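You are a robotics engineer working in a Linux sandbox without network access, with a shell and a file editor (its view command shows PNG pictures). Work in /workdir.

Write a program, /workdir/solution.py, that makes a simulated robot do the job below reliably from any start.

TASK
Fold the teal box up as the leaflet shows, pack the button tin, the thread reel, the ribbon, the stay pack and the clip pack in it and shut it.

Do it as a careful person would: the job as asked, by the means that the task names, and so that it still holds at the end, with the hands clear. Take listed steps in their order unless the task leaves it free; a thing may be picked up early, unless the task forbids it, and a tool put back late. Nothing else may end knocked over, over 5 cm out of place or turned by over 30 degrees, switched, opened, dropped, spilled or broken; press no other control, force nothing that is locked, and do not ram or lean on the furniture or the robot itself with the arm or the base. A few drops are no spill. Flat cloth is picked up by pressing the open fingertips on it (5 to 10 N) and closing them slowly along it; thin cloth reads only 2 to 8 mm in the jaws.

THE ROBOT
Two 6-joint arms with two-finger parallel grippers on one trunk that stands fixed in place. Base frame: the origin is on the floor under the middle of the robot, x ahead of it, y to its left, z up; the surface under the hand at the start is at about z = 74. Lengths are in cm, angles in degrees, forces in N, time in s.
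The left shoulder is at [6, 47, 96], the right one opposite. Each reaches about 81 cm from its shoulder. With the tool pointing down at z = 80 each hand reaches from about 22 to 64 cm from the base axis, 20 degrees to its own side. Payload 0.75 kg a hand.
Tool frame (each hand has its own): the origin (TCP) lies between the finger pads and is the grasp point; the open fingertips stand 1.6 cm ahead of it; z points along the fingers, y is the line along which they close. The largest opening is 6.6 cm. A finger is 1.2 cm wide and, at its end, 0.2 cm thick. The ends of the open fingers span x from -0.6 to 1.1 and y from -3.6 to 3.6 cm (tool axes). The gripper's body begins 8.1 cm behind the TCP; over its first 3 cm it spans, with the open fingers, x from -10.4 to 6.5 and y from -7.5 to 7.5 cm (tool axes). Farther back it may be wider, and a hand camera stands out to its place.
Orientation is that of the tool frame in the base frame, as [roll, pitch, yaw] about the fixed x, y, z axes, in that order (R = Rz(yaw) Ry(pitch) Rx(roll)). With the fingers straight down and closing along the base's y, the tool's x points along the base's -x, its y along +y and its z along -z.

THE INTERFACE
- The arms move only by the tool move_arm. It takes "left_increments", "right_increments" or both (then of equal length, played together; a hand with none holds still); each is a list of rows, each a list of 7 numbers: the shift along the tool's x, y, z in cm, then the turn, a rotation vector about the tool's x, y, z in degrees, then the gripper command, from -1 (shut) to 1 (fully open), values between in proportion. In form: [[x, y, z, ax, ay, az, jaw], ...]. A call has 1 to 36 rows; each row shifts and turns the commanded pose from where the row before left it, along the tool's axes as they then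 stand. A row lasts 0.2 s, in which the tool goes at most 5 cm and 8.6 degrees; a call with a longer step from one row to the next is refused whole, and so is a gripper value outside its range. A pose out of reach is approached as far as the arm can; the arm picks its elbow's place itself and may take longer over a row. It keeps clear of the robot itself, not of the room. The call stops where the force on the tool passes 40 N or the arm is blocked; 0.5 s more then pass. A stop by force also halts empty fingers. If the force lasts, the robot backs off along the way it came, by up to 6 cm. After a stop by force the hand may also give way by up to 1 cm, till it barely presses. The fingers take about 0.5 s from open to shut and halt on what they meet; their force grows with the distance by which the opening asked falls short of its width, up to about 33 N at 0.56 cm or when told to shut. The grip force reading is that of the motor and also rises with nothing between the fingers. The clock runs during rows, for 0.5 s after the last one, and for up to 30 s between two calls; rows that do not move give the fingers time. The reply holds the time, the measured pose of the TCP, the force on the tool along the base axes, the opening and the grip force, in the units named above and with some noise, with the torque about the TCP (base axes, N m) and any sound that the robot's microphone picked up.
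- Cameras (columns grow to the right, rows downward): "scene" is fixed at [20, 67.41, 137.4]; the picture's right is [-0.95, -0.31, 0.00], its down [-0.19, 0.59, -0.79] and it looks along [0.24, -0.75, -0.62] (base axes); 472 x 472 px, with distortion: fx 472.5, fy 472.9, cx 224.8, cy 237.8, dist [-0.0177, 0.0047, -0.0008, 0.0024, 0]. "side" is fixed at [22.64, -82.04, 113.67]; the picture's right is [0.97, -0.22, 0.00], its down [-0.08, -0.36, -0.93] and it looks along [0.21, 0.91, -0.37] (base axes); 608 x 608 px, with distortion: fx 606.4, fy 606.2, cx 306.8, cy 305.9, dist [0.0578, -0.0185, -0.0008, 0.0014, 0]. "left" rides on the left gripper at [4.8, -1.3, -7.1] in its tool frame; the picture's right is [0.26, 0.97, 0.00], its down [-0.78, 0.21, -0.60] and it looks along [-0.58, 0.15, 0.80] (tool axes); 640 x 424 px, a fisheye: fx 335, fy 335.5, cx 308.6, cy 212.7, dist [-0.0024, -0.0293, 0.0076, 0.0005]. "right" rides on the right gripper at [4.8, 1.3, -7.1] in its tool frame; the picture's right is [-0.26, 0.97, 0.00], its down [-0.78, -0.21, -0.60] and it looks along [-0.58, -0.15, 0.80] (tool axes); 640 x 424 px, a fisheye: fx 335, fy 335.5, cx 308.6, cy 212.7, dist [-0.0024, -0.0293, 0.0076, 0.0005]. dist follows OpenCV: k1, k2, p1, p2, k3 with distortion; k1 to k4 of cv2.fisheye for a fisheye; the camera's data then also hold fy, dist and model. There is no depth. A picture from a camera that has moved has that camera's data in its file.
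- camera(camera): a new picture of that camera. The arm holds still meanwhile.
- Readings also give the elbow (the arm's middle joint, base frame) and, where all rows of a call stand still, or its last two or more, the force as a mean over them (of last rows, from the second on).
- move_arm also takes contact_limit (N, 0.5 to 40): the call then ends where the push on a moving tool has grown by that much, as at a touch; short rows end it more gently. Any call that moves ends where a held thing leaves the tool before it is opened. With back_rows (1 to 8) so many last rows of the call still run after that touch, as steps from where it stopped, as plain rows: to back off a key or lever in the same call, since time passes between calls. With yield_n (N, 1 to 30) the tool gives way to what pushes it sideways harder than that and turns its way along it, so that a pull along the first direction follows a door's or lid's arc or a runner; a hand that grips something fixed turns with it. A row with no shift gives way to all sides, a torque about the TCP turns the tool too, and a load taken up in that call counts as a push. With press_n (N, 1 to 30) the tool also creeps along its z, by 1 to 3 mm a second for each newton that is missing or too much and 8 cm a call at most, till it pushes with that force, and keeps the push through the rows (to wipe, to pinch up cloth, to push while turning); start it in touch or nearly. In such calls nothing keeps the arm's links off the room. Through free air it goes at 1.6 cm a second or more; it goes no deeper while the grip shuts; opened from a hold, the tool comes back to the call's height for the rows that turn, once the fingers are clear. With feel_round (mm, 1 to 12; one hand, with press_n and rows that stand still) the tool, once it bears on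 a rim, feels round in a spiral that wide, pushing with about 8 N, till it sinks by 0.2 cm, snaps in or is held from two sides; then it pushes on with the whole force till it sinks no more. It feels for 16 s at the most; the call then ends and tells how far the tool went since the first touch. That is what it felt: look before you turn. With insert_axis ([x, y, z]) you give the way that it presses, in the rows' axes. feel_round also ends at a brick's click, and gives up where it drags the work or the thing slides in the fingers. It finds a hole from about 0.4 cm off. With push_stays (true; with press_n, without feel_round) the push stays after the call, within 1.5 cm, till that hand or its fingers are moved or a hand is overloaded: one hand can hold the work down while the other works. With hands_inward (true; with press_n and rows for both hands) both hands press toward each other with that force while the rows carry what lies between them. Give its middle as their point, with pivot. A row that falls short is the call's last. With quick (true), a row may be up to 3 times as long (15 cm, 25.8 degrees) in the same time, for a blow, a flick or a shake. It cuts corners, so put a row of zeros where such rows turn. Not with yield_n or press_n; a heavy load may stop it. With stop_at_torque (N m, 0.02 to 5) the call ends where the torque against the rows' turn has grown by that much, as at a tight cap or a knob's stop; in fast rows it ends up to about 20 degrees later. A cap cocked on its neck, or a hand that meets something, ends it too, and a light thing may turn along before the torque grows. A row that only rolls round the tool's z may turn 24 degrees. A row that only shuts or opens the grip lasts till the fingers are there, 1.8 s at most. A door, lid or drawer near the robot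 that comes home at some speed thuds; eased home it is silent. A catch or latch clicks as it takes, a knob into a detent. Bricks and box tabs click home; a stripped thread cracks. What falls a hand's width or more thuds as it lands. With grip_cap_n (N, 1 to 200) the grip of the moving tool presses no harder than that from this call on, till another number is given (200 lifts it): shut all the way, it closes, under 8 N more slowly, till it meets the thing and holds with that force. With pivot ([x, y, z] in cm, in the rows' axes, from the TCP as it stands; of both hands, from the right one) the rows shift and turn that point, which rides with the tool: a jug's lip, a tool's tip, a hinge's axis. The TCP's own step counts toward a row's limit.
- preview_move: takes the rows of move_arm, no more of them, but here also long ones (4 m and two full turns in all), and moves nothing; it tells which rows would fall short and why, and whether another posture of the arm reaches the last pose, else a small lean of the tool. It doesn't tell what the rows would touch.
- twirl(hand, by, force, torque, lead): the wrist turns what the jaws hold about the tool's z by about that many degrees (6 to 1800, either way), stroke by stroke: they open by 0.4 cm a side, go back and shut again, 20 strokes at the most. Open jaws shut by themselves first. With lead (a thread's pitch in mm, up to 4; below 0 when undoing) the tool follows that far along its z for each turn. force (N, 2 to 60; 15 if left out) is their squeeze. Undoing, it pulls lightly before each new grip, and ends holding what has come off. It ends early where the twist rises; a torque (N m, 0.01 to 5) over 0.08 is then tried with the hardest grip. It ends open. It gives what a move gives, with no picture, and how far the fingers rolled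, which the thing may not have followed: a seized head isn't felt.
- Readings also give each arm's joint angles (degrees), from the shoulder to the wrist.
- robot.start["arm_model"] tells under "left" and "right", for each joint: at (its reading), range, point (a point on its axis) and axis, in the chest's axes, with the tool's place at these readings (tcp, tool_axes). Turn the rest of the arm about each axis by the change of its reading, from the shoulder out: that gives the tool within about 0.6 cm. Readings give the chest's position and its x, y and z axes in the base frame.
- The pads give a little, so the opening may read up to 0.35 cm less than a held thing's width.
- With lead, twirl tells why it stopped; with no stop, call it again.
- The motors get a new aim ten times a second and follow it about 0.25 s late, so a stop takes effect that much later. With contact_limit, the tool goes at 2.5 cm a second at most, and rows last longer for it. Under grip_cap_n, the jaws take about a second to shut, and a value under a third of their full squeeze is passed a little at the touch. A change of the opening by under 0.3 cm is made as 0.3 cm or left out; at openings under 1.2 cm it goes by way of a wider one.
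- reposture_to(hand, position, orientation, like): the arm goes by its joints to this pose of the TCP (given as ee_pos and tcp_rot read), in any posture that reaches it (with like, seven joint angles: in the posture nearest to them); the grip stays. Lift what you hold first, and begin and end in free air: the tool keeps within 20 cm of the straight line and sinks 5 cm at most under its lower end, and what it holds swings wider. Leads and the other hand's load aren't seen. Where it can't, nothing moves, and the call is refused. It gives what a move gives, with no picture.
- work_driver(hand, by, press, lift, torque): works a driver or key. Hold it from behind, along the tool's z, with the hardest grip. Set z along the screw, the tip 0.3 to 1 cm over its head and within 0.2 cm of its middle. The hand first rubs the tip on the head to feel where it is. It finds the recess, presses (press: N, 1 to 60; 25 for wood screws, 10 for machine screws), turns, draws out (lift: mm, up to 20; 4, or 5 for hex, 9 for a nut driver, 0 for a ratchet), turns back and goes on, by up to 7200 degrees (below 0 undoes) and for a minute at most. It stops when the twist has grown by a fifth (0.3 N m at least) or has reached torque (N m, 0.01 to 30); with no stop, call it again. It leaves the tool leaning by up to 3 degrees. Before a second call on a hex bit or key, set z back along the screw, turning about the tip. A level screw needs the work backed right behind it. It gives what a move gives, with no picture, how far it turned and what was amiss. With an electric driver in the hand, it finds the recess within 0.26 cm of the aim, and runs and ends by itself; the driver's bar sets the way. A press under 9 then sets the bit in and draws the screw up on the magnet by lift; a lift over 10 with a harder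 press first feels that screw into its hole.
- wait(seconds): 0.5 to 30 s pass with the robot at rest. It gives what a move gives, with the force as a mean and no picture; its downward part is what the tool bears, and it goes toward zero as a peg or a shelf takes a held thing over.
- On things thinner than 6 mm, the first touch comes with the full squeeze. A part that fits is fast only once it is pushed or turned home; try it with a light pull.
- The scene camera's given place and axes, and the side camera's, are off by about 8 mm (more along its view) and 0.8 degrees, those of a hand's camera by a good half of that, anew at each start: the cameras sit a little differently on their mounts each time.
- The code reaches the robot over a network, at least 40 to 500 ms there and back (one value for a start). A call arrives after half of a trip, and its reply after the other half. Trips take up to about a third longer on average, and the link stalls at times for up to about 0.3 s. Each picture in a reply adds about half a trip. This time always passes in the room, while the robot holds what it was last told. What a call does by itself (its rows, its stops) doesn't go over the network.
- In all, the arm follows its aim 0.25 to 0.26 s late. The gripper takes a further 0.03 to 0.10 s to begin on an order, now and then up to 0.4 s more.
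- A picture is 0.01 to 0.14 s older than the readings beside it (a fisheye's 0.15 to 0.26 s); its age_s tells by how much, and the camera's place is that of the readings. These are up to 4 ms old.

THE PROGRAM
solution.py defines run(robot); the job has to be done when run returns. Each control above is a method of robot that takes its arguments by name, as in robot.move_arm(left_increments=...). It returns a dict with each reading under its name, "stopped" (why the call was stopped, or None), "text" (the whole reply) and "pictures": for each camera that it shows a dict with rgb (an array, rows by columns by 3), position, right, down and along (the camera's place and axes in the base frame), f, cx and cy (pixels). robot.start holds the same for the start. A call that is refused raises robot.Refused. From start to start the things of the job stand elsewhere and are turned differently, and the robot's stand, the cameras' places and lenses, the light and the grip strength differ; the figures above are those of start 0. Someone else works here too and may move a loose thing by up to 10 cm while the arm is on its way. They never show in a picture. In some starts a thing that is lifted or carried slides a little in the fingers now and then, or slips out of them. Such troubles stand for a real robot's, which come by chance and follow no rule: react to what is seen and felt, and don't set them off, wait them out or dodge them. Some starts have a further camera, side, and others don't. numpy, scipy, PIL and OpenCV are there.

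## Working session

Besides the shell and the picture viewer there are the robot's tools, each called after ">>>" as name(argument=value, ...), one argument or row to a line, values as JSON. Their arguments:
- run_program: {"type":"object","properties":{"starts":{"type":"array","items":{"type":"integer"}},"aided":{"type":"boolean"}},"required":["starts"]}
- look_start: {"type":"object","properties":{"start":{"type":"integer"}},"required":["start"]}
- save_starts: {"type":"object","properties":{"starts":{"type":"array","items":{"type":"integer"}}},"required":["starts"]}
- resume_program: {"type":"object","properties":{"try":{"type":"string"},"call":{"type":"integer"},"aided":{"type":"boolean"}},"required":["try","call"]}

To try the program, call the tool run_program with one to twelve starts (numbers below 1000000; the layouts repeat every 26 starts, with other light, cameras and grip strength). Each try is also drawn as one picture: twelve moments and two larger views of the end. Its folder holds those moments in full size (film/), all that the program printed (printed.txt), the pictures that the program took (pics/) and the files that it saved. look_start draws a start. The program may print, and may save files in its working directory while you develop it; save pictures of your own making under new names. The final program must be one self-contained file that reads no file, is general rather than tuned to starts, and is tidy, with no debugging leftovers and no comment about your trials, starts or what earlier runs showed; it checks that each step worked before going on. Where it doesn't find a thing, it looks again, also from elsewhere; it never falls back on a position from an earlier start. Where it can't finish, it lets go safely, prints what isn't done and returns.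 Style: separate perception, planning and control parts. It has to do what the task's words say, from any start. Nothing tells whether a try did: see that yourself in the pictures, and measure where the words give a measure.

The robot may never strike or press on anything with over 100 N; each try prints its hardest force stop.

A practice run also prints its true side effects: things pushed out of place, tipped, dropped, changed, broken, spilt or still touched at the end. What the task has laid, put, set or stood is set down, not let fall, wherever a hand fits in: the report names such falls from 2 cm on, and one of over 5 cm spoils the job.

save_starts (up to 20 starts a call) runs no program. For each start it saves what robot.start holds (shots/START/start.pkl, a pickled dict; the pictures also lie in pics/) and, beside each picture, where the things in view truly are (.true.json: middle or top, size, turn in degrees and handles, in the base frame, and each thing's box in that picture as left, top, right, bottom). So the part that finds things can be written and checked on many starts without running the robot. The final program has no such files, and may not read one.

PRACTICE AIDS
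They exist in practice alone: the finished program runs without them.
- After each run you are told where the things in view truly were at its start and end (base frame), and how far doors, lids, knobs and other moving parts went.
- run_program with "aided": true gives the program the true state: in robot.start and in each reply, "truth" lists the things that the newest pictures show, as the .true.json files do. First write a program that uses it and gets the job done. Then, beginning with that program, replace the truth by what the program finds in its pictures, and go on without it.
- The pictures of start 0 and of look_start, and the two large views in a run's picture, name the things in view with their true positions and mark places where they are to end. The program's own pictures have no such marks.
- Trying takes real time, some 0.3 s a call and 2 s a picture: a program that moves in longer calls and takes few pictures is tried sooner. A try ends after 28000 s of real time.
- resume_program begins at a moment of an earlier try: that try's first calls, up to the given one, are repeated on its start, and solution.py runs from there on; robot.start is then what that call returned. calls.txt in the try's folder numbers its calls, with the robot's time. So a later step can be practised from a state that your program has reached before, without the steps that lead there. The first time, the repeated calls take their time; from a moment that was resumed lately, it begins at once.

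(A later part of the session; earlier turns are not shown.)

```bash
cd /workdir; ls
```

```text
__pycache__
calls.py
dev.py
dv.py
e.py
exp
final.py
mk.sh
mkd.sh
mke.sh
mont.py
pics
runs
seq.py
shots
show.py
solution.py
solution_075.py
src
src_bak_063
src_bak_066
src_bak_073
src_bak_075
start0
sub.py
t_218.py
t_a.py
t_cal.py
t_cal2.py
t_cal3.py
t_cal4.py
t_cal5.py
t_cal6.py
t_cmp.py
t_empty.py
t_fing.py
t_fold.py
t_grasp.py
t_items.py
t_items0.py
t_lag.py
t_list.py
t_log.py
t_log2.py
t_look.py
t_lying.py
t_outline.py
t_outline2.py
t_outline3.py
t_pack.py
t_pin.py
t_plan.py
t_reg.py
t_stop.py
t_top.py
t_track.py
t_track2.py
t_track3.py
t_x.py
v
```

```bash
cd /workdir && cat src/p6_job.py
```

```text
# ---------------------------------------------------------------- the job

ATTEMPTS = 8


def any_angle(names, low, high):
    return [dict.fromkeys(names, angle) for angle in np.arange(low, high + 1, 4.0)]


def any_front(most_wall, most_bend):
    return [{"front wall": wall, "wall top": min(0.4 * bend, 85), "inner wall": 0.6 * bend}
            for wall, bend in grid(np.arange(0, most_wall + 1, 4.0), np.arange(0, most_bend + 1, 9.0))]


def any_lid(walls, lids):
    return [{"back wall": wall, "lid": lid}
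            for wall, lid in grid(np.arange(walls[0], walls[1] + 1, 6.0), np.arange(lids[0], lids[1] + 1, 2.5))]


def astray(box, place):
    """How far the box is from the place, in multiples of what doesn't matter."""
    gap = inv(place) @ box.T
    return max(np.linalg.norm(gap[:2, 3]) / 1.5, abs(bearing(gap[:2, 0])) / 4)


class Job:
    """The steps of the job; each looks first, does what is still missing and looks again."""

    def __init__(self, robot):
        self.rig = Rig(robot)
        self.left, self.right = self.rig.arms
        self.rest = {self.left: pose(tool(-50, 25), (28, 30, 96)), self.right: pose(tool(50, 25), (30, -20, 96))}
        self.box = None
        self.doubts = []            # sets of angles at which the present step may leave its creases
        self.place = None           # where the present step needs the box
        self.holder = None          # the arm that holds the box down
        self.trims = {}             # where each trim was seen last
        self.shapes = dict(TRIMS)   # how each trim is taken to lie

    def steps(self):
        return ([("find the flat box", None, self.survey)]
                + [(f"fold up the {side} side", SIDE_PLACE, self.fold_panel, side + " side") for side in SIDES]
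                + [(f"fold in the {ear} ear", place, self.fold_ear, ear + " ear")
                   for ear, place in (("right back", SIDE_PLACE), ("left back", SIDE_PLACE),
                                      ("left front", EAR_PLACE), ("right front", FRONT_PLACE))]
                + [("raise the front wall", FRONT_PLACE, self.raise_front),
                   ("roll in the inner wall and lock it", None, self.roll_front)]
                + [(f"fold in the lid's {name}", place, self.fold_panel, name)
                   for name, place in (("flap", LID_PLACE), ("right wing", LID_PLACE), ("left wing", WING_PLACE))]
                + [("raise the back wall", LID_PLACE, self.raise_back)]
                + [(f"pack the {name}", LID_PLACE, self.pack, name) for name in TRIMS]
                + [("check the contents", None, self.check_contents), ("shut the lid", None, self.shut)])

    def attempt(self, place, step, *arguments):
        self.doubts, self.rig.overloads = [], 0
        for attempt in range(ATTEMPTS):
            try:
                self.place = None
                if attempt:
                    self.overview()
                if place is not None:
                    self.bring(place, 1 if attempt else 1.5)
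                return step(*arguments)
            except Setback as why:
                print(f"Setback: {why}")
        raise Unfinished(f"{ATTEMPTS} attempts came to nothing")

    # Seeing the box

    def survey(self):
        """Find the flat box, and from it how each arm's readings are off."""
        box = Box(planar(44, 2, TABLE, 0))
        search_widely(self.rig.fixed_views() + [arm.view() for arm in self.rig.arms], box, 18, 48)
        sightings = []
        for arm in self.rig.arms:
            s = HANDS[arm.hand]
            for azimuth, tilt, roll, x, y, z in ((50, 25, 0, -9, 5, 16), (25, 30, -60, -10, 2, 13),
                                                 (85, 35, 60, -2, 7, 12)):
                arm.fly(pose(tool(-s * azimuth, tilt, -s * roll), box.T[:3, 3] + (x, s * y, z)), OPEN)
                sightings.append((arm, arm.joints() - arm.offsets, arm.view()))
            arm.fly(self.rest[arm])
        box, offsets, counts = calibrate(sightings, box)
        if min(counts) < 40:
            raise Setback("the pictures of the flat box don't agree")
        self.box = box
        for arm in self.rig.arms:
            arm.goal, arm.offsets = arm.goal + offsets[arm.hand] - arm.offsets, offsets[arm.hand]

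    def recognise(self, views, box, doubts):
        """Take over the first estimate of the box that fits one of the views well."""
        for reach in (2, 5):
            for view in views:
                seen, found, missed = track(view, box, doubts, reach)
                if found > max(35, 2.3 * missed):
                    self.box = seen
                    return True
        return False

    def look(self, *arms, doubts=()):
        if not any(self.recognise([arm.view()], self.box, doubts) for arm in arms):
            raise Setback("the box doesn't look as expected")
        if self.place is not None and astray(self.box, self.place) > 3:
            raise Setback("the box has left its place")

    def look_from(self, arm, lookout, doubts=()):
        """Look from the pose that the lookout gives for the box, and again if the box was elsewhere."""
        for _ in range(3):
            T = lookout(self.box)
            arm.fly(T, OPEN)
            self.look(arm, doubts=doubts)
            if np.linalg.norm(lookout(self.box)[:3, 3] - T[:3, 3]) < 3:
                return
        raise Setback("the box keeps moving")

    def withdraw(self):
        """Let go of the box, put back what is in the hand and stand back."""
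        self.holder = None
        self.rig.back_off()
        if self.right.load:
            self.right.sync()
            self.set_down(self.right.load)
        self.rig.fly(self.rest, OPEN)

    def overview(self):
        """Stand back and search the table for the box."""
        self.withdraw()
        if self.box:
            views, box = [arm.view() for arm in self.rig.arms], Box(self.box.T, self.box.angles)
            if not self.recognise(views, box, self.doubts):
                search_widely(views + self.rig.fixed_views(), box, 13.5, 38.4)
                if not self.recognise(views, box, self.doubts):
                    raise Setback("the box isn't to be seen")

    # Moving and holding the box

    def bring(self, place, leeway):
        if astray(self.box, place) > leeway:
            (self.drag if self.box.angles["inner wall"] > 80 else self.slide)(place)
        self.place = place

    def drag(self, place):
        """Take the box to the place by its locked front wall."""
        arm, goal = self.right, Front(Box(place)).astride(3, -10)
        self.stand_by(self.left)
        self.let_go()
        front = self.see_front()
        arm.come(front.astride(8, -10), front.astride(3, -10), opening=3.5)
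        arm.play([Step(arm.aim(), 0)] * 6, grip_cap_n=14)
        release = [Step(goal)] * 2 + [Step(goal, 3)] * 3 + line([goal, raised(goal, 6)])
        arm.play(line([arm.aim(), goal], 0.6, 1.5) + release)
        self.box = Box(place, self.box.angles)

    def slide(self, place):
        """Slide the box to the place under the fingertips of both hands."""
        self.let_go()
        holds = {self.left: ((0, 20, 2 * CARD), tool(-75, 25)), self.right: ((0, -10, 2 * CARD), tool(60, 30))}

        def above(z):
            return {arm: tip_at(R, apply(self.box.T, point) + z * UP, 2) for arm, (point, R) in holds.items()}

        for slides in range(4):
            self.rig.fly(above(12), OPEN)
            self.look(*holds)
            if astray(self.box, place) < 1 + 0.3 * slides:
                return
            self.rig.play({arm: line([arm.aim(), above(9)[arm], T], 1.5, opening=0) for arm, T in above(0.8).items()})
            for arm in holds:
                arm.learn()
            self.rig.play({arm: [Step(above(0.4)[arm])] + sliding(self.box, place, *holds[arm]) for arm in holds})
            self.box = Box(place, self.box.angles)
            self.rig.play({arm: arm.lifting(7) for arm in holds})
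        raise Setback("the box doesn't follow the hands")

    def hold(self, arm, point, azimuth, tilt, force):
        """Keep the box from sliding by pressing on a point of it."""
        if self.holder is not arm:
            self.let_go()
            T = pressing(self.box, point, azimuth, tilt)
            arm.fly(raised(T, 7), 0)
            arm.press(T, force)
            self.holder = arm

    def let_go(self):
        if self.holder:
            self.holder.play(self.holder.lifting(8))
            self.holder = None

    def stand_by(self, arm):
        if self.holder is arm:
            self.let_go()
        if np.linalg.norm(arm.aim() - self.rest[arm]) > 1:
            arm.fly(self.rest[arm])

    # Folding

    def fold_panel(self, name):
        """Bend an edge panel stroke by stroke till it keeps the wanted angle."""
        arm, other = (self.right, self.left) if name == "inner wall" else (self.left, self.right)
        fold, ears = FOLDS[name], carried(name)[1:]
        top, best, fruitless = fold.top, -np.inf, 0
        self.doubts = [any_angle([name], 0, 104)] + [any_angle(ears, -32, 0)] * bool(ears)
        self.stand_by(other)
        for _ in range(12):
            self.look_from(arm, lambda box: Section(box, *fold[:3]).grip(*fold.lookout), self.doubts)
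            angle = self.box.angles[name]
            if angle >= fold.rest:
                return
            best, fruitless = max(angle, best), (fruitless + 1) * (angle < best + 2)
            standing = angle > 0.43 * fold.top
            pinch = Pinch(self.box, fold, angle, 4.5 if standing else 3.2, self.rig.overloads)
            arm.come(pinch.above(7), pinch.above(0.9), step=1.5)
            if standing:
                over, back = pinch.bending(top)
                arm.play(pinch.pinning() + over, grip_cap_n=200)
                self.rig.call("wait", seconds=2.5)
                arm.play(back)
                top = min(top + 5, fold.top + 15)
            else:
                arm.play(pinch.pinning())
                arm.play(pinch.closing(), grip_cap_n=pinch.squeeze() * (1, 1.2, 0.8)[fruitless % 3])
                arm.play(pinch.rising(min(top, 146 if angle > 8 else 55), arm.width()))
        raise Setback(f"the {name} doesn't stay up")

    def fold_ear(self, name):
        """Twist an ear well past square, so that it keeps a right angle."""
        self.doubts = [any_angle([name], -32, 104)]
        if "back" in name:
            arm = self.left
            self.hold(self.right, (0, -15, 2 * CARD), 55, 40, 14)
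        else:
            arm = self.right
            self.hold(self.left, (0, 17, 2 * CARD), -50, 30, 14)
        for top in (157, 163, 168, None):
            self.look_from(arm, lambda box: Twist(box, name, arm.kin, 160).lookout(), self.doubts)
            if self.box.angles[name] >= 79:
                return
            if top:
                twist = Twist(self.box, name, arm.kin, top)
                arm.fly(twist.above(8), 4)
                arm.come(twist.above(2.5))
                arm.play(twist.closing(), grip_cap_n=200)
                arm.play(twist.bending())
                self.box.angles[name] = 84
        raise Setback(f"the {name} doesn't stay in")

    def see_front(self, doubts=()):
        self.look_from(self.right, lambda box: Front(box).grip(-3, 15, -10), doubts)
        return Front(self.box)

    def raise_front(self):
        for _ in range(4):
            if self.box.angles["front wall"] < 10 and Front(self.box).bend < 9:
                self.fold_panel("inner wall")
            self.doubts = [any_front(72, 72)]
            self.stand_by(self.left)
            front = self.see_front(self.doubts)
            if front.wall >= 25:
                return
            self.right.fly(front.before_raising(6))
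            self.hold(self.left, (0, 0.5, 2 * CARD), -90, 42, 20)
            self.right.come(front.before_raising(0.8))
            self.right.play(front.raising())
            self.box.angles["front wall"], self.place = 45, None
        raise Setback("the front wall doesn't stay up")

    def roll_front(self):
        arm = self.right
        if self.box.angles["front wall"] < 25:
            self.raise_front()
        self.hold(self.left, (0, 15, 2 * CARD), -70, 30, 20)
        front = self.see_front(self.doubts)
        self.doubts, steps = [any_front(92, 180)], front.rolling()
        arm.fly(shifted(steps[0].T, front.vector(-2, 5)))
        arm.come(steps[0].T)
        arm.play(steps + front.sinking(), grip_cap_n=200)
        if apply(inv(self.box.T) @ arm.pose(), (0, 0, TIP))[2] > 2.2:
            raise Setback("the inner wall doesn't go over")
        for widest in (1.1, 1.2, 1.4):
            arm.play(front.clamping())
            if 0.5 < arm.width() < widest:
                break
        else:
            raise Setback("the inner wall doesn't lie against the front wall")
        arm.play(front.seating())
        top = self.box.T @ tip_at(tool(90, 10), (0, -7.15, 4.9))
        arm.fly(raised(top, 3), 0)
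        arm.press(top, 12)
        for force in (17, 22):
            if self.rig.clicks < 2:
                arm.play([Step(top, force=-force * UP)] * 2)
        arm.play(arm.lifting(6))
        if not self.rig.clicks:
            raise Setback("the tabs didn't click")
        self.doubts = []
        self.box.angles.update({"front wall": 89.5, "wall top": 83, "inner wall": 96.5})
        for side in SIDES:
            self.box.angles.update({side + " side": 88.5, side + " front ear": 89.5})
        self.see_front()

    def raise_back(self, spot=(0, -1.5)):
        """The left hand lifts the lid and the back wall while the right one holds a free spot of the floor down."""
        arm = self.left
        self.stand_by(arm)
        self.see_front()
        self.hold(self.right, (*spot, 2 * CARD), 90, 25, 18)
        self.doubts = [any_lid((0, 72), (0, 35))]
        for _ in range(4):
            self.look_from(arm, lambda box: Back(box).lookout(), self.doubts)
            back = Back(self.box)
            if back.is_raised():
                return self.let_go()
            self.box.angles.update({"back wall": 27, "lid": 3})
            arm.fly(back.on_flap(0, 7), 3.5)
            arm.come(back.on_flap(0))
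            arm.play([Step(arm.aim(), 0)] * 3, grip_cap_n=200)
            arm.play(back.lifting())
        raise Setback("the back wall doesn't stay up")

    # Packing

    def spot(self, point, azimuth, distance):
        """The trims that show round a point of the table; glare and what the fingers hide change with the azimuth."""
        middle = (*point, TABLE + 0.4)
        for tilt in range(2, 30, 6):
            T = pose(tool(azimuth, tilt), middle) @ pose(None, (3, 0, -distance))
            if self.right.kin.ease([T]) > 10:
                self.right.fly(T, OPEN)
                found = find_trims(self.right.view(), self.shapes, middle, 0.9 * distance)
                self.trims.update(found)
                return found
        return {}

    def seek(self, name):
        """The pose of a trim, looked for where it was seen last, then all over the table."""
        near = [(self.trims[name][:2, 3], azimuth, 15) for azimuth in (75, 15, 120) if name in self.trims]
        for lookout in near + [((x, y), azimuth, 21) for x, y, azimuth in SWEEP]:
            if name in self.spot(*lookout):
                return self.trims[name]
        self.shapes[name] = (TUMBLED if self.shapes[name] is TRIMS[name] else TRIMS)[name]
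        raise Setback(f"the {name} isn't to be seen")

    def rim_of(self, name):
        return apply(self.trims[name], self.shapes[name].rim()[0])

    def is_packed(self, name):
        self.seek(name)
        return self.box.holds(self.rim_of(name))

    def pick_up(self, name):
        arm, trim, T = self.right, self.shapes[name], self.seek(name)
        obstacles = np.concatenate([self.box.brim()] + [self.rim_of(other) for other in self.trims if other != name])
        grasp = best_grasp(trim, T, self.box, arm.kin, obstacles)
        arm.fly(grasp.pose(8), grasp.opening())
        arm.come(grasp.pose(5))
        arm.come(grasp.pose(), step=0.8)
        arm.play([Step(grasp.pose(), 0)] * 8, grip_cap_n=7)
        if not arm.grips(trim):
            raise Setback(f"the {name} isn't between the fingers")
        arm.load = grasp
        arm.move(grasp.aloft(), step=1)

    def set_down(self, grasp):
        arm = self.right
        arm.come(grasp.aloft())
        arm.move(raised(grasp.pose(), 1), step=1)
        arm.move(grasp.pose(), step=0.3)
        arm.load = None
        arm.play(grasp.releasing(arm.width()))

    def pack(self, name):
        """Take a trim from wherever it is to its slot; the other hand's camera watches that the box stays put."""
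        self.stand_by(self.left)
        self.look_from(self.right, lambda box: box.T @ tip_at(tool(90, 8), (0, -4.5, 15)))
        self.pick_up(name)
        box, load = self.box, self.right.load
        self.right.come(load.before(box), step=2)
        self.look(self.left)
        if astray(self.box, box.T) > 1.2:
            raise Setback("the box has been moved")
        self.box, slot = box, load.in_slot(box)
        self.set_down(slot)
        self.trims[name] = pose(None, slot.foot)
        if not self.is_packed(name):
            raise Setback(f"the {name} doesn't lie in the box")

    def check_contents(self):
        seen = self.spot(self.box.T[:2, 3], 90, 17)
        for name in TRIMS:
            if not (self.box.holds(self.rim_of(name)) if name in seen else self.is_packed(name)):
                self.pack(name)

    # Shutting

    def lower_lid(self):
        """The left hand pushes the back wall square and the lid over, and stays there; the right holds the box."""
        left, right = self.left, self.right
        self.see_front()
        self.hold(right, (0, -7.35, 4.78), 95, 55, 16)
        wall, lid = self.box.angles["back wall"], self.box.angles["lid"]
        self.look_from(left, lambda box: Back(box).lookout(), [any_lid((wall - 18, wall + 18), (lid - 15, lid + 15))])
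        back = Back(self.box)
        start, *steps = back.standing_up()
        left.fly(raised(start.T, 12), start.opening)
        left.come(start.T, step=2)
        self.box.angles.update({"back wall": 50, "lid": 39})
        left.play(steps)
        left.push_to(back.straddle(38, 0.3, 2.8))
        left.bias[0] = 0
        left.play([Step(left.aim())] * 2)
        T = right.pose()
        right.play([Step(T)] + [Step(raised(T, 0.6))] * 3 + line([raised(T, 0.6), shifted(T, back.vector(-7, 2))]))
        self.holder = None

    def tuck_flap(self):
        left, right = self.left, self.right
        self.box.angles.update({"back wall": 90, "lid": 62})
        self.see_front([any_lid((90, 90), (45, 95))])
        back = Back(self.box)
        start, *steps = back.tucking()
        right.come(raised(start.T, 6), raised(start.T, 3))
        right.move(start.T, step=0.4, opening=start.opening)
        brace = [Step(left.aim(), force=step.force * [-1, -1, 0], contact=(0, -OPEN / 2, TIP)) for step in steps]
        self.rig.play({right: steps, left: brace}, grip_cap_n=200)
        self.box.angles.update({"back wall": 88, "lid": 92})
        left.bias *= 0
        left.move(shifted(left.pose(), back.vector(3, 4)))
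        right.play(right.lifting(6))

    def shut(self):
        if self.box.is_shut():
            return
        self.bring(LID_PLACE, 2)
        if not Back(self.box).is_raised():
            self.raise_back((0, 2.6))
        self.doubts = [any_lid((0, 90), (0, 95))]
        self.lower_lid()
        self.tuck_flap()
        self.overview()
        if not self.box.is_shut():
            raise Setback("the lid doesn't stay shut")


def run(robot):
    job = Job(robot)
    steps = job.steps()
    for done, (_, *step) in enumerate(steps):
        try:
            job.attempt(*step)
        except Unfinished as why:
            print(f"Not done ({why}):", "; ".join(what for what, *_ in steps[done:]))
            break
    for _ in range(3):
        try:
            return job.withdraw()
        except Setback as why:
            print(f"Setback: {why}")
```

```bash
cd /workdir && cat src/p0_head.py src/p5_ctl.py
```

```text
"""Folds the teal box, packs the five trims into it and shuts it.

Parts: geometry, models of the arm and the box, perception, planning, control, and the job.
Lengths are in cm, angles in degrees and forces in N. The box frame has its origin under the
middle of the floor, y toward the lid and z up.
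"""
import re
from typing import NamedTuple

import cv2
import numpy as np
from scipy.ndimage import map_coordinates, maximum_filter1d
from scipy.optimize import least_squares
from scipy.spatial.transform import Rotation


class Setback(Exception):
    """A step went wrong in a way that a new attempt may mend."""


class Unfinished(Exception):
    """A step could not be done."""


# ---------------------------------------------------------------- geometry

UP = np.array([0, 0, 1.0])


def unit(v):
    v = np.asarray(v, float)
    return v / (np.linalg.norm(v, axis=-1, keepdims=True) + 1e-12)


def dot(a, b):
    return (a * b).sum(-1)


def sin(a):
    return np.sin(np.radians(a))


def cos(a):
    return np.cos(np.radians(a))


def bearing(v):
    return np.degrees(np.arctan2(v[1], v[0]))


def heading(a):
    return np.array([cos(a), sin(a)])


def rot(vector):
    return cv2.Rodrigues(np.radians(np.asarray(vector, float)))[0]


def rotvec(R):
    return Rotation.from_matrix(R).as_rotvec(degrees=True)


def pose(R=None, p=(0, 0, 0)):
    T = np.eye(4)
    if R is not None:
        T[:3, :3] = R
    T[:3, 3] = p
    return T


def planar(x, y, z, yaw):
    return pose(rot([0, 0, yaw]), (x, y, z))


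def shifted(T, by):
    return pose(None, by) @ T


def raised(T, by):
    return shifted(T, by * UP)


def inv(T):
    return pose(T[:3, :3].T, -T[:3, :3].T @ T[:3, 3])


def apply(T, points):
    return np.asarray(points, float) @ T[:3, :3].T + T[:3, 3]


def about(point, vector):
    """A turn by the rotation vector about the point."""
    R = rot(vector)
    return pose(R, point - R @ point)


def through(keys, spacing):
    """Rows of numbers from the first key through the others, no farther apart than the spacing."""
    return [row for a, b in zip(keys, keys[1:])
            for row in np.linspace(a, b, int(np.max(np.abs(np.subtract(b, a)) / spacing) - 1e-3) + 2)[1:]]


def grid(*axes):
    return np.stack(np.meshgrid(*axes, indexing="ij"), -1).reshape(-1, len(axes))


# ---------------------------------------------------------------- control

class Arm:
    """One arm, moved in terms of true tool poses; its commands lead the soft joints by what they lag."""
    STIFFNESS = np.array([43, 265, 227, 40, 70, 30.0])      # N m per radian
    WEIGHT = np.array([1, 8.8, 4.4, 0.8, 0.8, 1])           # N m at full stretch
    # For each joint: a constant lag, sag under weight, friction, and friction that grows with load.
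    LAG = np.array([[0, 0, 0.1, 0], [-0.2, 1.35, 0.12, 0.7], [0, 0.42, 0.2, 0.2],
                    [0, 0, 0.15, 0.2], [0, 0.2, 0.22, 0.1], [0, 0, 0.22, 0]])
    SPREAD = np.array([[0.08, 0, 0.06, 0], [0.25, 0.25, 0.15, 0.2], [0.2, 0.2, 0.12, 0.12],
                       [0.1, 0.2, 0.1, 0.1], [0.1, 0.15, 0.1, 0.1], [0.1, 0, 0.1, 0]])

    def __init__(self, rig, hand):
        self.rig, self.hand, self.kin = rig, hand, Kinematics(hand)
        self.offsets = np.zeros(6)      # true joint angles less their readings
        self.mount = None               # the camera's pose in the tool frame
        self.lag, self.doubt = self.LAG.copy(), np.array([np.diag(s ** 2) for s in self.SPREAD])
        self.load = None                # the grasp by which a trim was picked up
        self.rebase()

    def rebase(self):
        """Take the present pose as the commanded one."""
        self.load = self.load if self.load and self.grips(self.load.trim) else None
        self.command, self.goal, self.opening = self.read_pose(), self.joints(), self.width() * (not self.load)
        self.lead, self.bias, self.last, self.unsure = np.zeros(6), np.zeros(6), Step(self.aim()), True

    def reading(self, key):
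        return self.rig.reply[f"{self.hand}_{key}"]

    def width(self):
        return self.reading("width")

    def grips(self, trim):
        return abs(self.width() - trim.width) < 0.55

    def read_pose(self):
        return pose(Rotation.from_euler("xyz", self.reading("tcp_rot"), degrees=True).as_matrix(),
                    self.reading("ee_pos"))

    def joints(self):
        """The true joint angles; the finer reading of the tool's pose makes up for their rounding."""
        q, read = np.delete(self.reading("joint angles"), 2), self.read_pose()
        T, axes, points = self.kin.chain(q)
        J = np.c_[np.radians(np.cross(axes, T[:3, 3] - points)) / 0.02, axes / 0.05].T
        miss = np.r_[(read[:3, 3] - T[:3, 3]) / 0.02, rotvec(read[:3, :3] @ T[:3, :3].T) / 0.05]
        return q + np.linalg.solve(J.T @ J + np.eye(6) / 0.04 ** 2, J.T @ miss) + self.offsets

    def pose(self):
        return self.kin.forward(self.joints())

    def aim(self):
        return self.kin.forward(self.goal)

    def causes(self, q, torque=0):
        """The size of each cause of lag, for each joint."""
        T, axes, points = self.kin.chain(q)
        middles = np.array([(points[1] + points[2]) / 2, (points[2] + points[3]) / 2, points[3] + 8 * T[:3, 2]])
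        masses = np.array([[0, 0, 0], [0.8, 0.9, 1], [0, 0.9, 1], [0, 0, 1], [0, 0, 1], [0, 0, 0]])
        weight = dot(dot(np.cross(middles - points[:, None], -UP), axes[:, None]), masses) / [1, 90, 45, 6, 6, 1]
        return np.c_[np.ones(6), weight, -self.lead, -self.lead * np.abs(weight - torque / self.WEIGHT)]

    def rows(self, steps):
        rows = []
        for step, q in [(step, self.kin.inverse(step.T)) for step in steps]:
            self.lead, self.goal, self.last = np.clip(self.lead + (q - self.goal) / 0.15, -1, 1), q, step
            T, axes, points = self.kin.chain(q)
            torque = np.cross(axes, apply(T, step.contact) - points) @ step.force / 100
            causes = self.causes(q, torque) * np.repeat([1, 0.6 if torque.any() else 1], 2)
            lag = dot(self.lag, causes) + self.bias - np.degrees(torque / self.STIFFNESS)
            change = inv(self.command) @ self.kin.forward(q - self.offsets - lag)
            row = np.r_[change[:3, 3], rotvec(change[:3, :3])]
            row /= max(1, np.linalg.norm(row[:3]) / 4.9, np.linalg.norm(row[3:]) / 8.5)
            self.command = self.command @ pose(rot(row[3:]), row[:3])
            self.opening = self.opening if step.opening is None else step.opening
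            rows.append([*row.tolist(), float(min(2 * self.opening / OPEN - 1, 1)) if self.opening > 1.2 else -1.0])
        return rows

    def learn(self):
        """At rest in free air, correct the lag model by what is missing to the goal."""
        causes, miss = self.causes(self.goal), np.clip(self.joints() - self.goal, -1, 1)
        for j in np.flatnonzero(np.abs(self.lead) > 0.99):
            spread = self.doubt[j] @ causes[j]
            gain = spread / (causes[j] @ spread + 0.12 ** 2)
            self.lag[j] += gain * miss[j]
            self.doubt[j] += 0.03 * np.diag(self.SPREAD[j] ** 2) - np.outer(gain, spread)

    def play(self, steps, **options):
        self.rig.play({self: steps}, **options)

    def move(self, *poses, step=1.5, turn=6.0, **fields):
        self.play(line([self.aim(), *poses], step, turn, **fields))

    def come(self, *poses, step=1.2, opening=None):
        """A straight move that ends in free air."""
        self.move(*poses, step=step, opening=opening)
        self.learn()

    def fly(self, T, opening=None):
        self.rig.fly({self: T}, opening)

    def press(self, T, force):
        """Set the shut fingertips down at the pose and bear on it."""
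        self.come(raised(T, 0.7), opening=0)
        self.play(line([self.aim(), T], 0.4) + [Step(T, force=-k * force * UP) for k in (0.5, 1)])

    def lifting(self, by):
        """Steps that take off the force and raise the hand from where it is."""
        T = self.pose()
        return [Step(T), Step(raised(T, 0.5))] + line([raised(T, 0.5), raised(T, by)])

    def push_to(self, T):
        """Reach a pose against a load, adding what the joints fall short."""
        self.move(T, step=0.3, turn=3)
        self.bias += 0.8 * np.clip(self.joints() - self.goal, -2, 2)
        self.play([Step(T)] * 2)

    def sync(self):
        """After a stop, make the commanded pose known again."""
        self.command, self.lead, self.unsure = self.read_pose(), np.zeros(6), False
        self.rig.call("reposture_to", hand=self.hand, position=list(self.reading("ee_pos")),
                      orientation=list(self.reading("tcp_rot")), like=list(self.reading("joint angles")))

    def view(self):
        view = View(self.rig.call("camera", camera=self.hand)["pictures"][self.hand])
        if self.mount is None:
            mount, share = fit_mount(view, inv(self.read_pose()) @ view.T, self.width())
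            if share < 0.5:
                raise Setback("the fingers don't show clearly in their camera")
            self.mount = mount
        view.T = self.pose() @ self.mount
        view.mask_fingers(self.pose(), self.width())
        return view


class Rig:
    """Both arms and the cameras."""

    def __init__(self, robot):
        self.robot, self.reply = robot, dict(robot.start)
        self.clicks = 0         # clicks heard so far
        self.overloads = 0      # stops by force in the present step
        self.arms = [Arm(self, hand) for hand in HANDS]
        self.fixed = [name for name in robot.start["pictures"] if name not in HANDS]

    def call(self, control, **arguments):
        try:
            reply = getattr(self.robot, control)(**arguments)
        except self.robot.Refused as why:
            raise Setback(f"a move was refused ({why})")
        self.reply.update(reply)
        self.clicks += sum(row.count("click") for row in reply["text"].splitlines() if row.startswith("heard"))
        self.overloads += "force" in (reply.get("stopped") or "")
        return reply

    def play(self, steps, **options):
        """Run the steps of one or both arms; the shorter list waits at its end."""
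        count, done = max(map(len, steps.values())), 0
        steps = {arm: own + own[-1:] * (count - len(own)) for arm, own in steps.items()}
        while done < count:
            rows = {arm.hand + "_increments": arm.rows(own[done:done + 36]) for arm, own in steps.items()}
            reply = self.call("move_arm", **rows, **options)
            let_slip = re.search(r"row (\d+).*left the tool", reply["stopped"] or "")
            if let_slip and not any(arm.load for arm in steps):
                # A panel sliding off the fingers is no mishap: go on from the measured poses.
                for arm in self.arms:
                    arm.sync()
                    steps.setdefault(arm, [arm.last] * count)
                done += max(int(let_slip[1]) - 1, 1)
            elif reply["stopped"] or "out of reach" in reply["text"]:
                raise Setback(reply["stopped"] or "an arm fell short of its aim")
            else:
                done += 36

    def fly(self, targets, opening=None):
        for arm in targets:
            if arm.unsure:
                arm.sync()
        paths = {arm: swing(arm.kin, arm.aim(), T, opening) for arm, T in targets.items()}
        self.play({arm: steps + steps[-1:] for arm, steps in paths.items()})
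        for arm in targets:
            arm.learn()

    def back_off(self):
        """Let go of the box and bring both hands up into free air, trusting no earlier command."""
        for arm in self.arms[::-1]:
            T = arm.pose()
            rise = TABLE + (7.5 if arm.load else 13) - T[2, 3]
            if rise > 0:
                shifts = [(0, 0, -0.7 * (not arm.load))] * 4 + [1.5 * T[2, :3]] * int(rise / 1.5)
                jaws = np.interp(range(len(shifts)), (-1, 3), (min(2 * arm.width() / OPEN - 1, 1), 1))
                rows = [[*map(float, s), 0, 0, 0, -1.0 if arm.load else float(jaw)] for s, jaw in zip(shifts, jaws)]
                self.call("move_arm", **{arm.hand + "_increments": rows})
        for arm in self.arms:
            arm.rebase()

    def fixed_views(self):
        return [View(self.call("camera", camera=name)["pictures"][name]) for name in self.fixed]
```

```bash
cd /workdir && cat mkd.sh; cat src/hook.py; ls -t exp | head -3; cat exp/$(ls -t exp | head -1); ls -t runs | head -5; grep -n "def tool" -A14 src/p4_plan.py; grep -n "def tip_at" -A8 src/p4_plan.py
```

```text
#!/bin/bash
# ./mkd.sh STOP [run step] : dev build; prints the call to resume from
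cd /workdir
cat src/p[0-9]*.py src/hook.py > solution.py
echo "STOP = ${1:-99}; MOST = ${M:-2}; SKIP = (${SKIP})" >> solution.py
if [ -n "$2" ]; then
python3 - "$2" "$3" >> solution.py <<'P'
import sys,pickle,glob
d=glob.glob('runs/%s*'%sys.argv[1])[0]
st=pickle.load(open(d+'/states.pkl','rb'))[int(sys.argv[2])]
print('RESUME = (%r, %d)'%(pickle.dumps(st),int(sys.argv[2])))
print('resume',d[5:],'call',st['calls'],file=sys.stderr)
P
else echo "RESUME = None" >> solution.py; fi
[ -n "$X" ] && cat $X >> solution.py
python3 -m py_compile solution.py


# ======== dev hook
import pickle, time, traceback
np.set_printoptions(precision=2, suppress=True, linewidth=200)
TN = {'left wing': 'left lid wing', 'right wing': 'right lid wing', 'flap': 'lid flap'}
AB = {n: (''.join(w[0] for w in n.split()).upper() if n != 'flap' else 'FL') for n in NAMES}
LOG, STATES, DEV = [], {}, {'calls': 0, 't0': time.time()}
_print, DEVF = print, open('dev.txt', 'w')
def dprint(*a):
    _print(*a, file=DEVF, flush=True)
def print(*a):
    dprint(*a); _print('c%d s%s' % (DEV['calls'], DEV.get('step')), *[str(x)[:150] for x in a])
    if str(a[0]).startswith('Setback'):
        DEV['setbacks'] = DEV.get('setbacks', 0) + 1
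        if DEV['setbacks'] > MOST:
            raise RuntimeError('too many setbacks')


def _truth(rig):
    t = rig.reply.get('truth') or []
    return {x['name']: x for x in (t['things'] if isinstance(t, dict) else t)}


def _tstate(rig, only=None):
    d = _truth(rig)
    b = d.get('teal box')
    s = '%s %s %s ' % (*b['centre'][:2], b['yaw']) if b else '- '
    return s + ' '.join('%s%.0f' % (AB[n], d['teal box ' + TN.get(n, n)]['now']) for n in NAMES[1:]
                        if 'teal box ' + TN.get(n, n) in d and (only is None or n in only))


_call = Rig.call
def call(self, control, **kw):
    r = _call(self, control, **kw)
    DEV['calls'] += 1
    LOG.append(('call', DEV['calls'], control, {k: v for k, v in r.items() if k not in ('pictures', 'truth', 'text')}, _tstate(self),
                {a.hand: (a.goal.copy(), a.joints()) for a in getattr(self, 'arms', [])}))
    for l in r['text'].split('\n'):
        if l.startswith('heard'):
            dprint('   ', DEV['calls'], l)
    return r
Rig.call = call

_view = Arm.view
def view(self):
    v = _view(self)
    p = self.rig.reply['pictures'][self.hand]
    v.id = len(LOG)
    LOG.append(('view', self.hand, {**p, 'rgb': cv2.imencode('.png', p['rgb'])[1]}, v.T, self.pose(), self.width(), self.rig.reply.get('truth'), self.joints() - self.offsets))
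    return v
Arm.view = view

_track = track
def track(view, box, doubts, reach):
    out = _track(view, box, doubts, reach)
    views = [view]
    b, found, missed = out
    LOG.append(('track', [v.id for v in views], box.T.copy(), dict(box.angles), doubts, reach, b.T.copy(), dict(b.angles)))
    rig = DEV['job'].rig
    only = [n for c in doubts for n in c[0]]
    d = _truth(rig).get('teal box')
    err = '' if d is None else ' err %.2f %.2f %.2f %.1f' % (*(b.T[:2, 3] - d['centre'][:2]), b.T[2, 3] - 74, bearing(b.T[:2, 0]) - d['yaw'])
    dprint('  c%d t%.0f #%d %d/%d @%.1f %.1f %.0f' % (DEV['calls'], rig.reply['t'], len(LOG) - 1, found, missed, *b.T[:2, 3], bearing(b.T[:2, 0])) + err,
          ' '.join('%s%.0f' % (AB[n], b.angles[n]) for n in only), '|' if only else '', ' '.join(_tstate(rig, only).split()[3:]) if d else '')
    return out

_calibrate = calibrate
def calibrate(sightings, box):
    out = _calibrate(sightings, box)
    dprint('  cal', out[0].T[:2, 3], '%.1f' % bearing(out[0].T[:2, 0]), out[1]['left'], out[1]['right'], [int(c) for c in out[2]])
    return out


_find = TrimSearch.find
def find(self, middle, reach):
    T, score = _find(self, middle, reach)
    name = [n for n in TRIMS if self.trim in (TRIMS[n], TUMBLED[n])][0]
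    d = _truth(DEV['job'].rig).get(name)
    if score > 0.5:
        dprint('     #%d %s %.2f @%.1f %.1f %.1f' % (self.view.id, name[:6], score, *T[:3, 3]), '' if d is None else 'err %.2f %.2f %.2f tilt %s' % (*(T[:3, 3] + UP * self.trim.height / 2 - d['centre']), d.get('tilt')))
    return T, score
TrimSearch.find = find

def _state(job):
    return {'box': (job.box.T, job.box.angles) if job.box else None, 'doubts': job.doubts, 'holder': job.holder and job.holder.hand, 'calls': DEV['calls'], 'clicks': job.rig.clicks,
            'job': {k: v for k, v in vars(job).items() if k in ('packed', 'trims', 'board')},
            'arms': [{k: v for k, v in vars(a).items() if k not in ('rig', 'kin', 'last', 'load')} | {'last': tuple(a.last)} for a in job.rig.arms]}


def run(robot):
    job = DEV['job'] = Job(robot)
    steps = job.steps()
    first = 0
    if RESUME:
        first = RESUME[1]
        st = pickle.load(open('/workdir/runs/%s/states.pkl' % RESUME[0], 'rb'))[first] if not isinstance(RESUME[0], bytes) else pickle.loads(RESUME[0])
        job.box, job.doubts, job.rig.clicks, DEV['calls'] = Box(*st['box']), st['doubts'], st['clicks'], st['calls']
        vars(job).update(st['job'])
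        job.holder = {'left': job.left, 'right': job.right}.get(st['holder'])
        for a, d in zip(job.rig.arms, st['arms']):
            vars(a).update({'unsure': False, **d, 'load': None}); a.last = Step(*d['last']) if 'last' in d else Step(a.aim())
    try:
        for i in range(first, min(len(steps), STOP)):
            if i in SKIP:
                continue
            STATES[i] = pickle.loads(pickle.dumps(_state(job)))
            DEV['step'] = i
            dprint('== %d %s c%d t%.0f' % (i, steps[i][0], DEV['calls'], job.rig.reply['t']))
            job.attempt(*steps[i][1:])
        STATES[i + 1] = pickle.loads(pickle.dumps(_state(job)))
        print('== end t%.0f' % job.rig.reply['t'], _tstate(job.rig))
        EXTRA(job)
        if STOP >= len(steps):
            job.withdraw()
    except Exception:
        dprint(traceback.format_exc()); print(traceback.format_exc()[-100:], _tstate(job.rig))
        try:
            job.rig.back_off(); EXTRA(job)
        except Exception:
            pass
    finally:
        print('real %.0f s' % (time.time() - DEV['t0']))
        pickle.dump(LOG, open('log.pkl', 'wb'))
        pickle.dump(STATES, open('states.pkl', 'wb'))


SKIP = ()
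def EXTRA(job):
    pass
seat.py
lying.py
slip.py
def EXTRA(job):
    arm = job.right
    for y in (-7.15, -6.9):
        top = job.box.T @ tip_at(tool(90, 10), (0, y, 4.9))
        arm.fly(raised(top, 3), 0)
        arm.press(top, 12)
        for force in (17, 22, 26):
            arm.play([Step(top, force=-force * UP)] * 2)
        arm.play(arm.lifting(6))
077_start654
076_start654
075_start522
075_start917
075_start786
43:def tool(azimuth, tilt, roll=0):
44-    """A tool tilted from straight down toward the azimuth; with no roll its camera is underneath."""
45-    return rot([0, 0, azimuth]) @ rot([0, 180 - tilt, 0]) @ rot([0, 0, roll])
46-
47-
48-def tip_at(R, point, edge=1, y=0):
49-    """The tool pose that has a point of a fingertip's edge at the given point."""
50-    return pose(R, np.asarray(point, float) - R @ [TIP_EDGE[edge], y, TIP])
51-
52-
53-def line(poses, step=1.5, turn=6.0, **fields):
54-    """Steps along straight lines from the first pose through the others."""
55-    steps = []
56-    for A, B in zip(poses, poses[1:]):
57-        shift, vector = B[:3, 3] - A[:3, 3], rotvec(A[:3, :3].T @ B[:3, :3])
48:def tip_at(R, point, edge=1, y=0):
49-    """The tool pose that has a point of a fingertip's edge at the given point."""
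50-    return pose(R, np.asarray(point, float) - R @ [TIP_EDGE[edge], y, TIP])
51-
52-
53-def line(poses, step=1.5, turn=6.0, **fields):
54-    """Steps along straight lines from the first pose through the others."""
55-    steps = []
56-    for A, B in zip(poses, poses[1:]):
```

```bash
cd /workdir && grep -n "^class Front" -A95 src/p4_plan.py; cat sub.py
```

```text
222:class Front(Section):
223-    """Raises the front wall, rolls the inner wall over it and seats its tabs."""
224-
225-    def __init__(self, box):
226-        super().__init__(box, (0, -7.66), (0, 1))
227-        self.wall, self.bend = box.angles["front wall"], box.angles["wall top"] + box.angles["inner wall"]
228-
229-    def before_raising(self, z):
230-        return self.grip(-10.8, z, -34, finger=-1)
231-
232-    def raising(self):
233-        """The outer finger slides under the inner wall and swings the front wall up by it."""
234-        steps = [Step(self.grip(u, 0.33, -34, finger=-1), OPEN) for u in (-10.4, -10, -9.6, -9.2, -8.7)]
235-        for angle in (*range(5, 101, 5), *[100] * 6, *range(90, 44, -10)):
236-            r, width = np.interp(angle, (0, 25, 60), (8.7, 7.7, 7.4)), np.interp(angle, (15, 50), (OPEN, 3))
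237-            steps.append(Step(self.grip(*r * heading(180 - angle) + [0, CARD], -34, width, -1), width))
238-        return steps + line([steps[-1].T, self.grip(-10, 9, -34, 3, -1)])
239-
240-    def on_inner(self, wall, bend, width, tilt, push, off=0.2):
241-        """The inner fingertip on the inner wall, which is bent by so much from the front wall."""
242-        point = heading(180 - wall - np.array([0, 0.38 * bend, bend, bend - 90])) @ [4.51, 0.66, 3.2, off] + [0, CARD]
243-        force = push * self.vector(*heading(90 - wall - bend))
244-        return Step(self.grip(*point, tilt, width), width, force, (0, width / 2, TIP))
245-
246-    def on_outer(self, wall, r, width, tilt, push=0):
247-        """The outer fingertip on the front wall, r from its crease."""
248-        point = heading(np.array([180, 270]) - wall) @ [r, CARD] + [0, CARD]
249-        return Step(self.grip(*point, tilt, width, -1), width, -push * UP, (0, width / 2, TIP))
250-
251-    def rolling(self):
252-        """Steps that stand the front wall up between the jaws and turn the inner wall over its top."""
253-        wall, bend = self.wall, self.bend
254-        if bend > 70:
255-            keys = [(wall - 25, 3.4, OPEN, -25), (90, 3.7, OPEN, -25), (90, 3.7, 4.3, -25), (90, 2.6, 3.7, -15)]
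256-            return [self.on_outer(*key) for key in through(keys, (5, 0.15, 0.6, 3))]
257-        keys = [(wall, bend, OPEN, -25, 0, 2.2), (wall, bend, OPEN, -25, 0, 0.2),
258-                (86, max(28, bend), OPEN, -25, 3.5, 0.2), (90, max(60, bend), 6.2, -25, 7, 0.2),
259-                (90, 95, 5.1, -20, 8, 0.2), (90, 118, 3.8, -15, 9, 0.2)]
260-        return [self.on_inner(*key) for key in through(keys, (5, 7, 0.4, 3, 2, 0.7))]
261-
262-    def sinking(self):
263-        """The outer finger backs the front wall while the inner one drags down the inner wall's face, to its edge."""
264-        keys = [(90, 2.6, 3.7, -15, 9), (90, 2.4, 3.3, 0, 9), (90, 1.2, 3.4, 0, 8), (90, 0.6, 3.4, 0, 6)]
265-        return [self.on_outer(*key) for key in through(keys, (1, 0.25, 0.2, 3.5, 3))]
266-
267-    def clamping(self):
268-        """Shutting the jaws swings the inner wall upright; rocking them lifts its tabs clear of the floor."""
269-        keys = [(3.4, 0.7, 0), (2.4, 0.7, 4), (1.6, 0.78, 1), (1, 0.85, -4), (1, 0.85, -5.5), (1, 0.85, -5.5)]
270-        return [Step(self.grip(w - CARD, z, tilt, w), w * (w > 1.5)) for w, z, tilt in through(keys, (0.3, 1, 1.5))]
271-
272-    def astride(self, z, tilt=0):
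273-        return self.grip(0.33, z, tilt, 0)
274-
275-    def seating(self):
276-        """Rocking the hard grip draws the inner wall down along the front wall, its tabs into the slots."""
277-        return ([Step(self.astride(1.6, tilt), opening) for tilt, opening in
278-                 [(-2, 1.7), (-5, 1.7), *[(-5, 0)] * 3, *[(t, 0) for t in range(-3, 10, 2)], (9, 0), (9, 0),
279-                  *[(3, 2.2)] * 3]] + line([self.astride(1.6, 3), self.astride(8)]))
280-
281-
282-class Back(Section):
283-    """Raises the back wall and the lid, and brings the lid down."""
284-
285-    def __init__(self, box):
286-        super().__init__(box, (0, 7.66), (0, 1))
287-        self.wall, self.lid, self.flap = (box.angles[name] for name in ("back wall", "lid", "flap"))
288-
289-    def is_raised(self):
290-        """Whether a finger fits under the lid's end."""
291-        return self.wall >= 12 and self.wall + self.lid >= 20
292-
293-    def flap_point(self, wall, lid, flap, along):
294-        return heading(np.cumsum([wall, lid, flap])) @ [4.49, 14.35, along] + [0, CARD]
295-
296-    def on_flap(self, bent, along=1.2):
297-        """The grip on the flap when the back wall has been bent by so much more, the lid by a quarter of that."""
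298-        wall, lid = self.wall + bent, self.lid + bent / 4
299-        return self.grip(*self.flap_point(wall, lid, self.flap, along), max(90 - self.flap - wall - lid, -30), 0)
300-
301-    def lifting(self):
302-        """Swing the lid upright by its flap; a light pull keeps it straight, so that the back wall's crease gives."""
303-        top = 0.8 * (81 - self.wall - self.lid)
304-        rest = 0.586 * (self.wall + top) - 10 - self.wall
305-        bends = [*np.arange(top, 0, -3.5)[::-1], *[top] * 8]
306-        return ([Step(self.on_flap(b), force=self.vector(*4 * heading(self.wall + 1.2 * b))) for b in bends]
307-                + [Step(self.on_flap(b)) for b in np.arange(top, rest, -5)]
308-                + [Step(self.on_flap(rest, along), 4) for along in (1.3, 1.45, 1.6)]
309-                + line([self.on_flap(rest, 1.6), self.on_flap(rest, 8)]))
310-
311-    def straddle(self, tilt, back=0.0, z=2.6):
312-        """One finger behind the back wall, the other on the lid."""
313-        return self.grip(CARD + back, z, tilt)
314-
315-    def lookout(self):
316-        u, z = self.flap_point(self.wall, self.lid, self.flap, 0)
317-        return self.grip(u + 6, z + 11, 25)
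def sub(f,a,b,n=1):
    f={'see':'p2_see','items':'p3_items','plan':'p4_plan','ctl':'p5_ctl','job':'p6_job','model':'p1_model','head':'p0_head'}.get(f,f); f='/workdir/src/%s.py'%f
    s=open(f).read(); assert a in s,(f,a); assert n==0 or s.count(a)==1,('many',a); open(f,'w').write(s.replace(a,b))
def between(f,a,b,new):
    f={'see':'p2_see','items':'p3_items','plan':'p4_plan','ctl':'p5_ctl','job':'p6_job','model':'p1_model','head':'p0_head'}.get(f,f); f='/workdir/src/%s.py'%f
    s=open(f).read(); i=s.index(a); j=s.index(b,i) if b else len(s); open(f,'w').write(s[:i]+new+s[j:])
```

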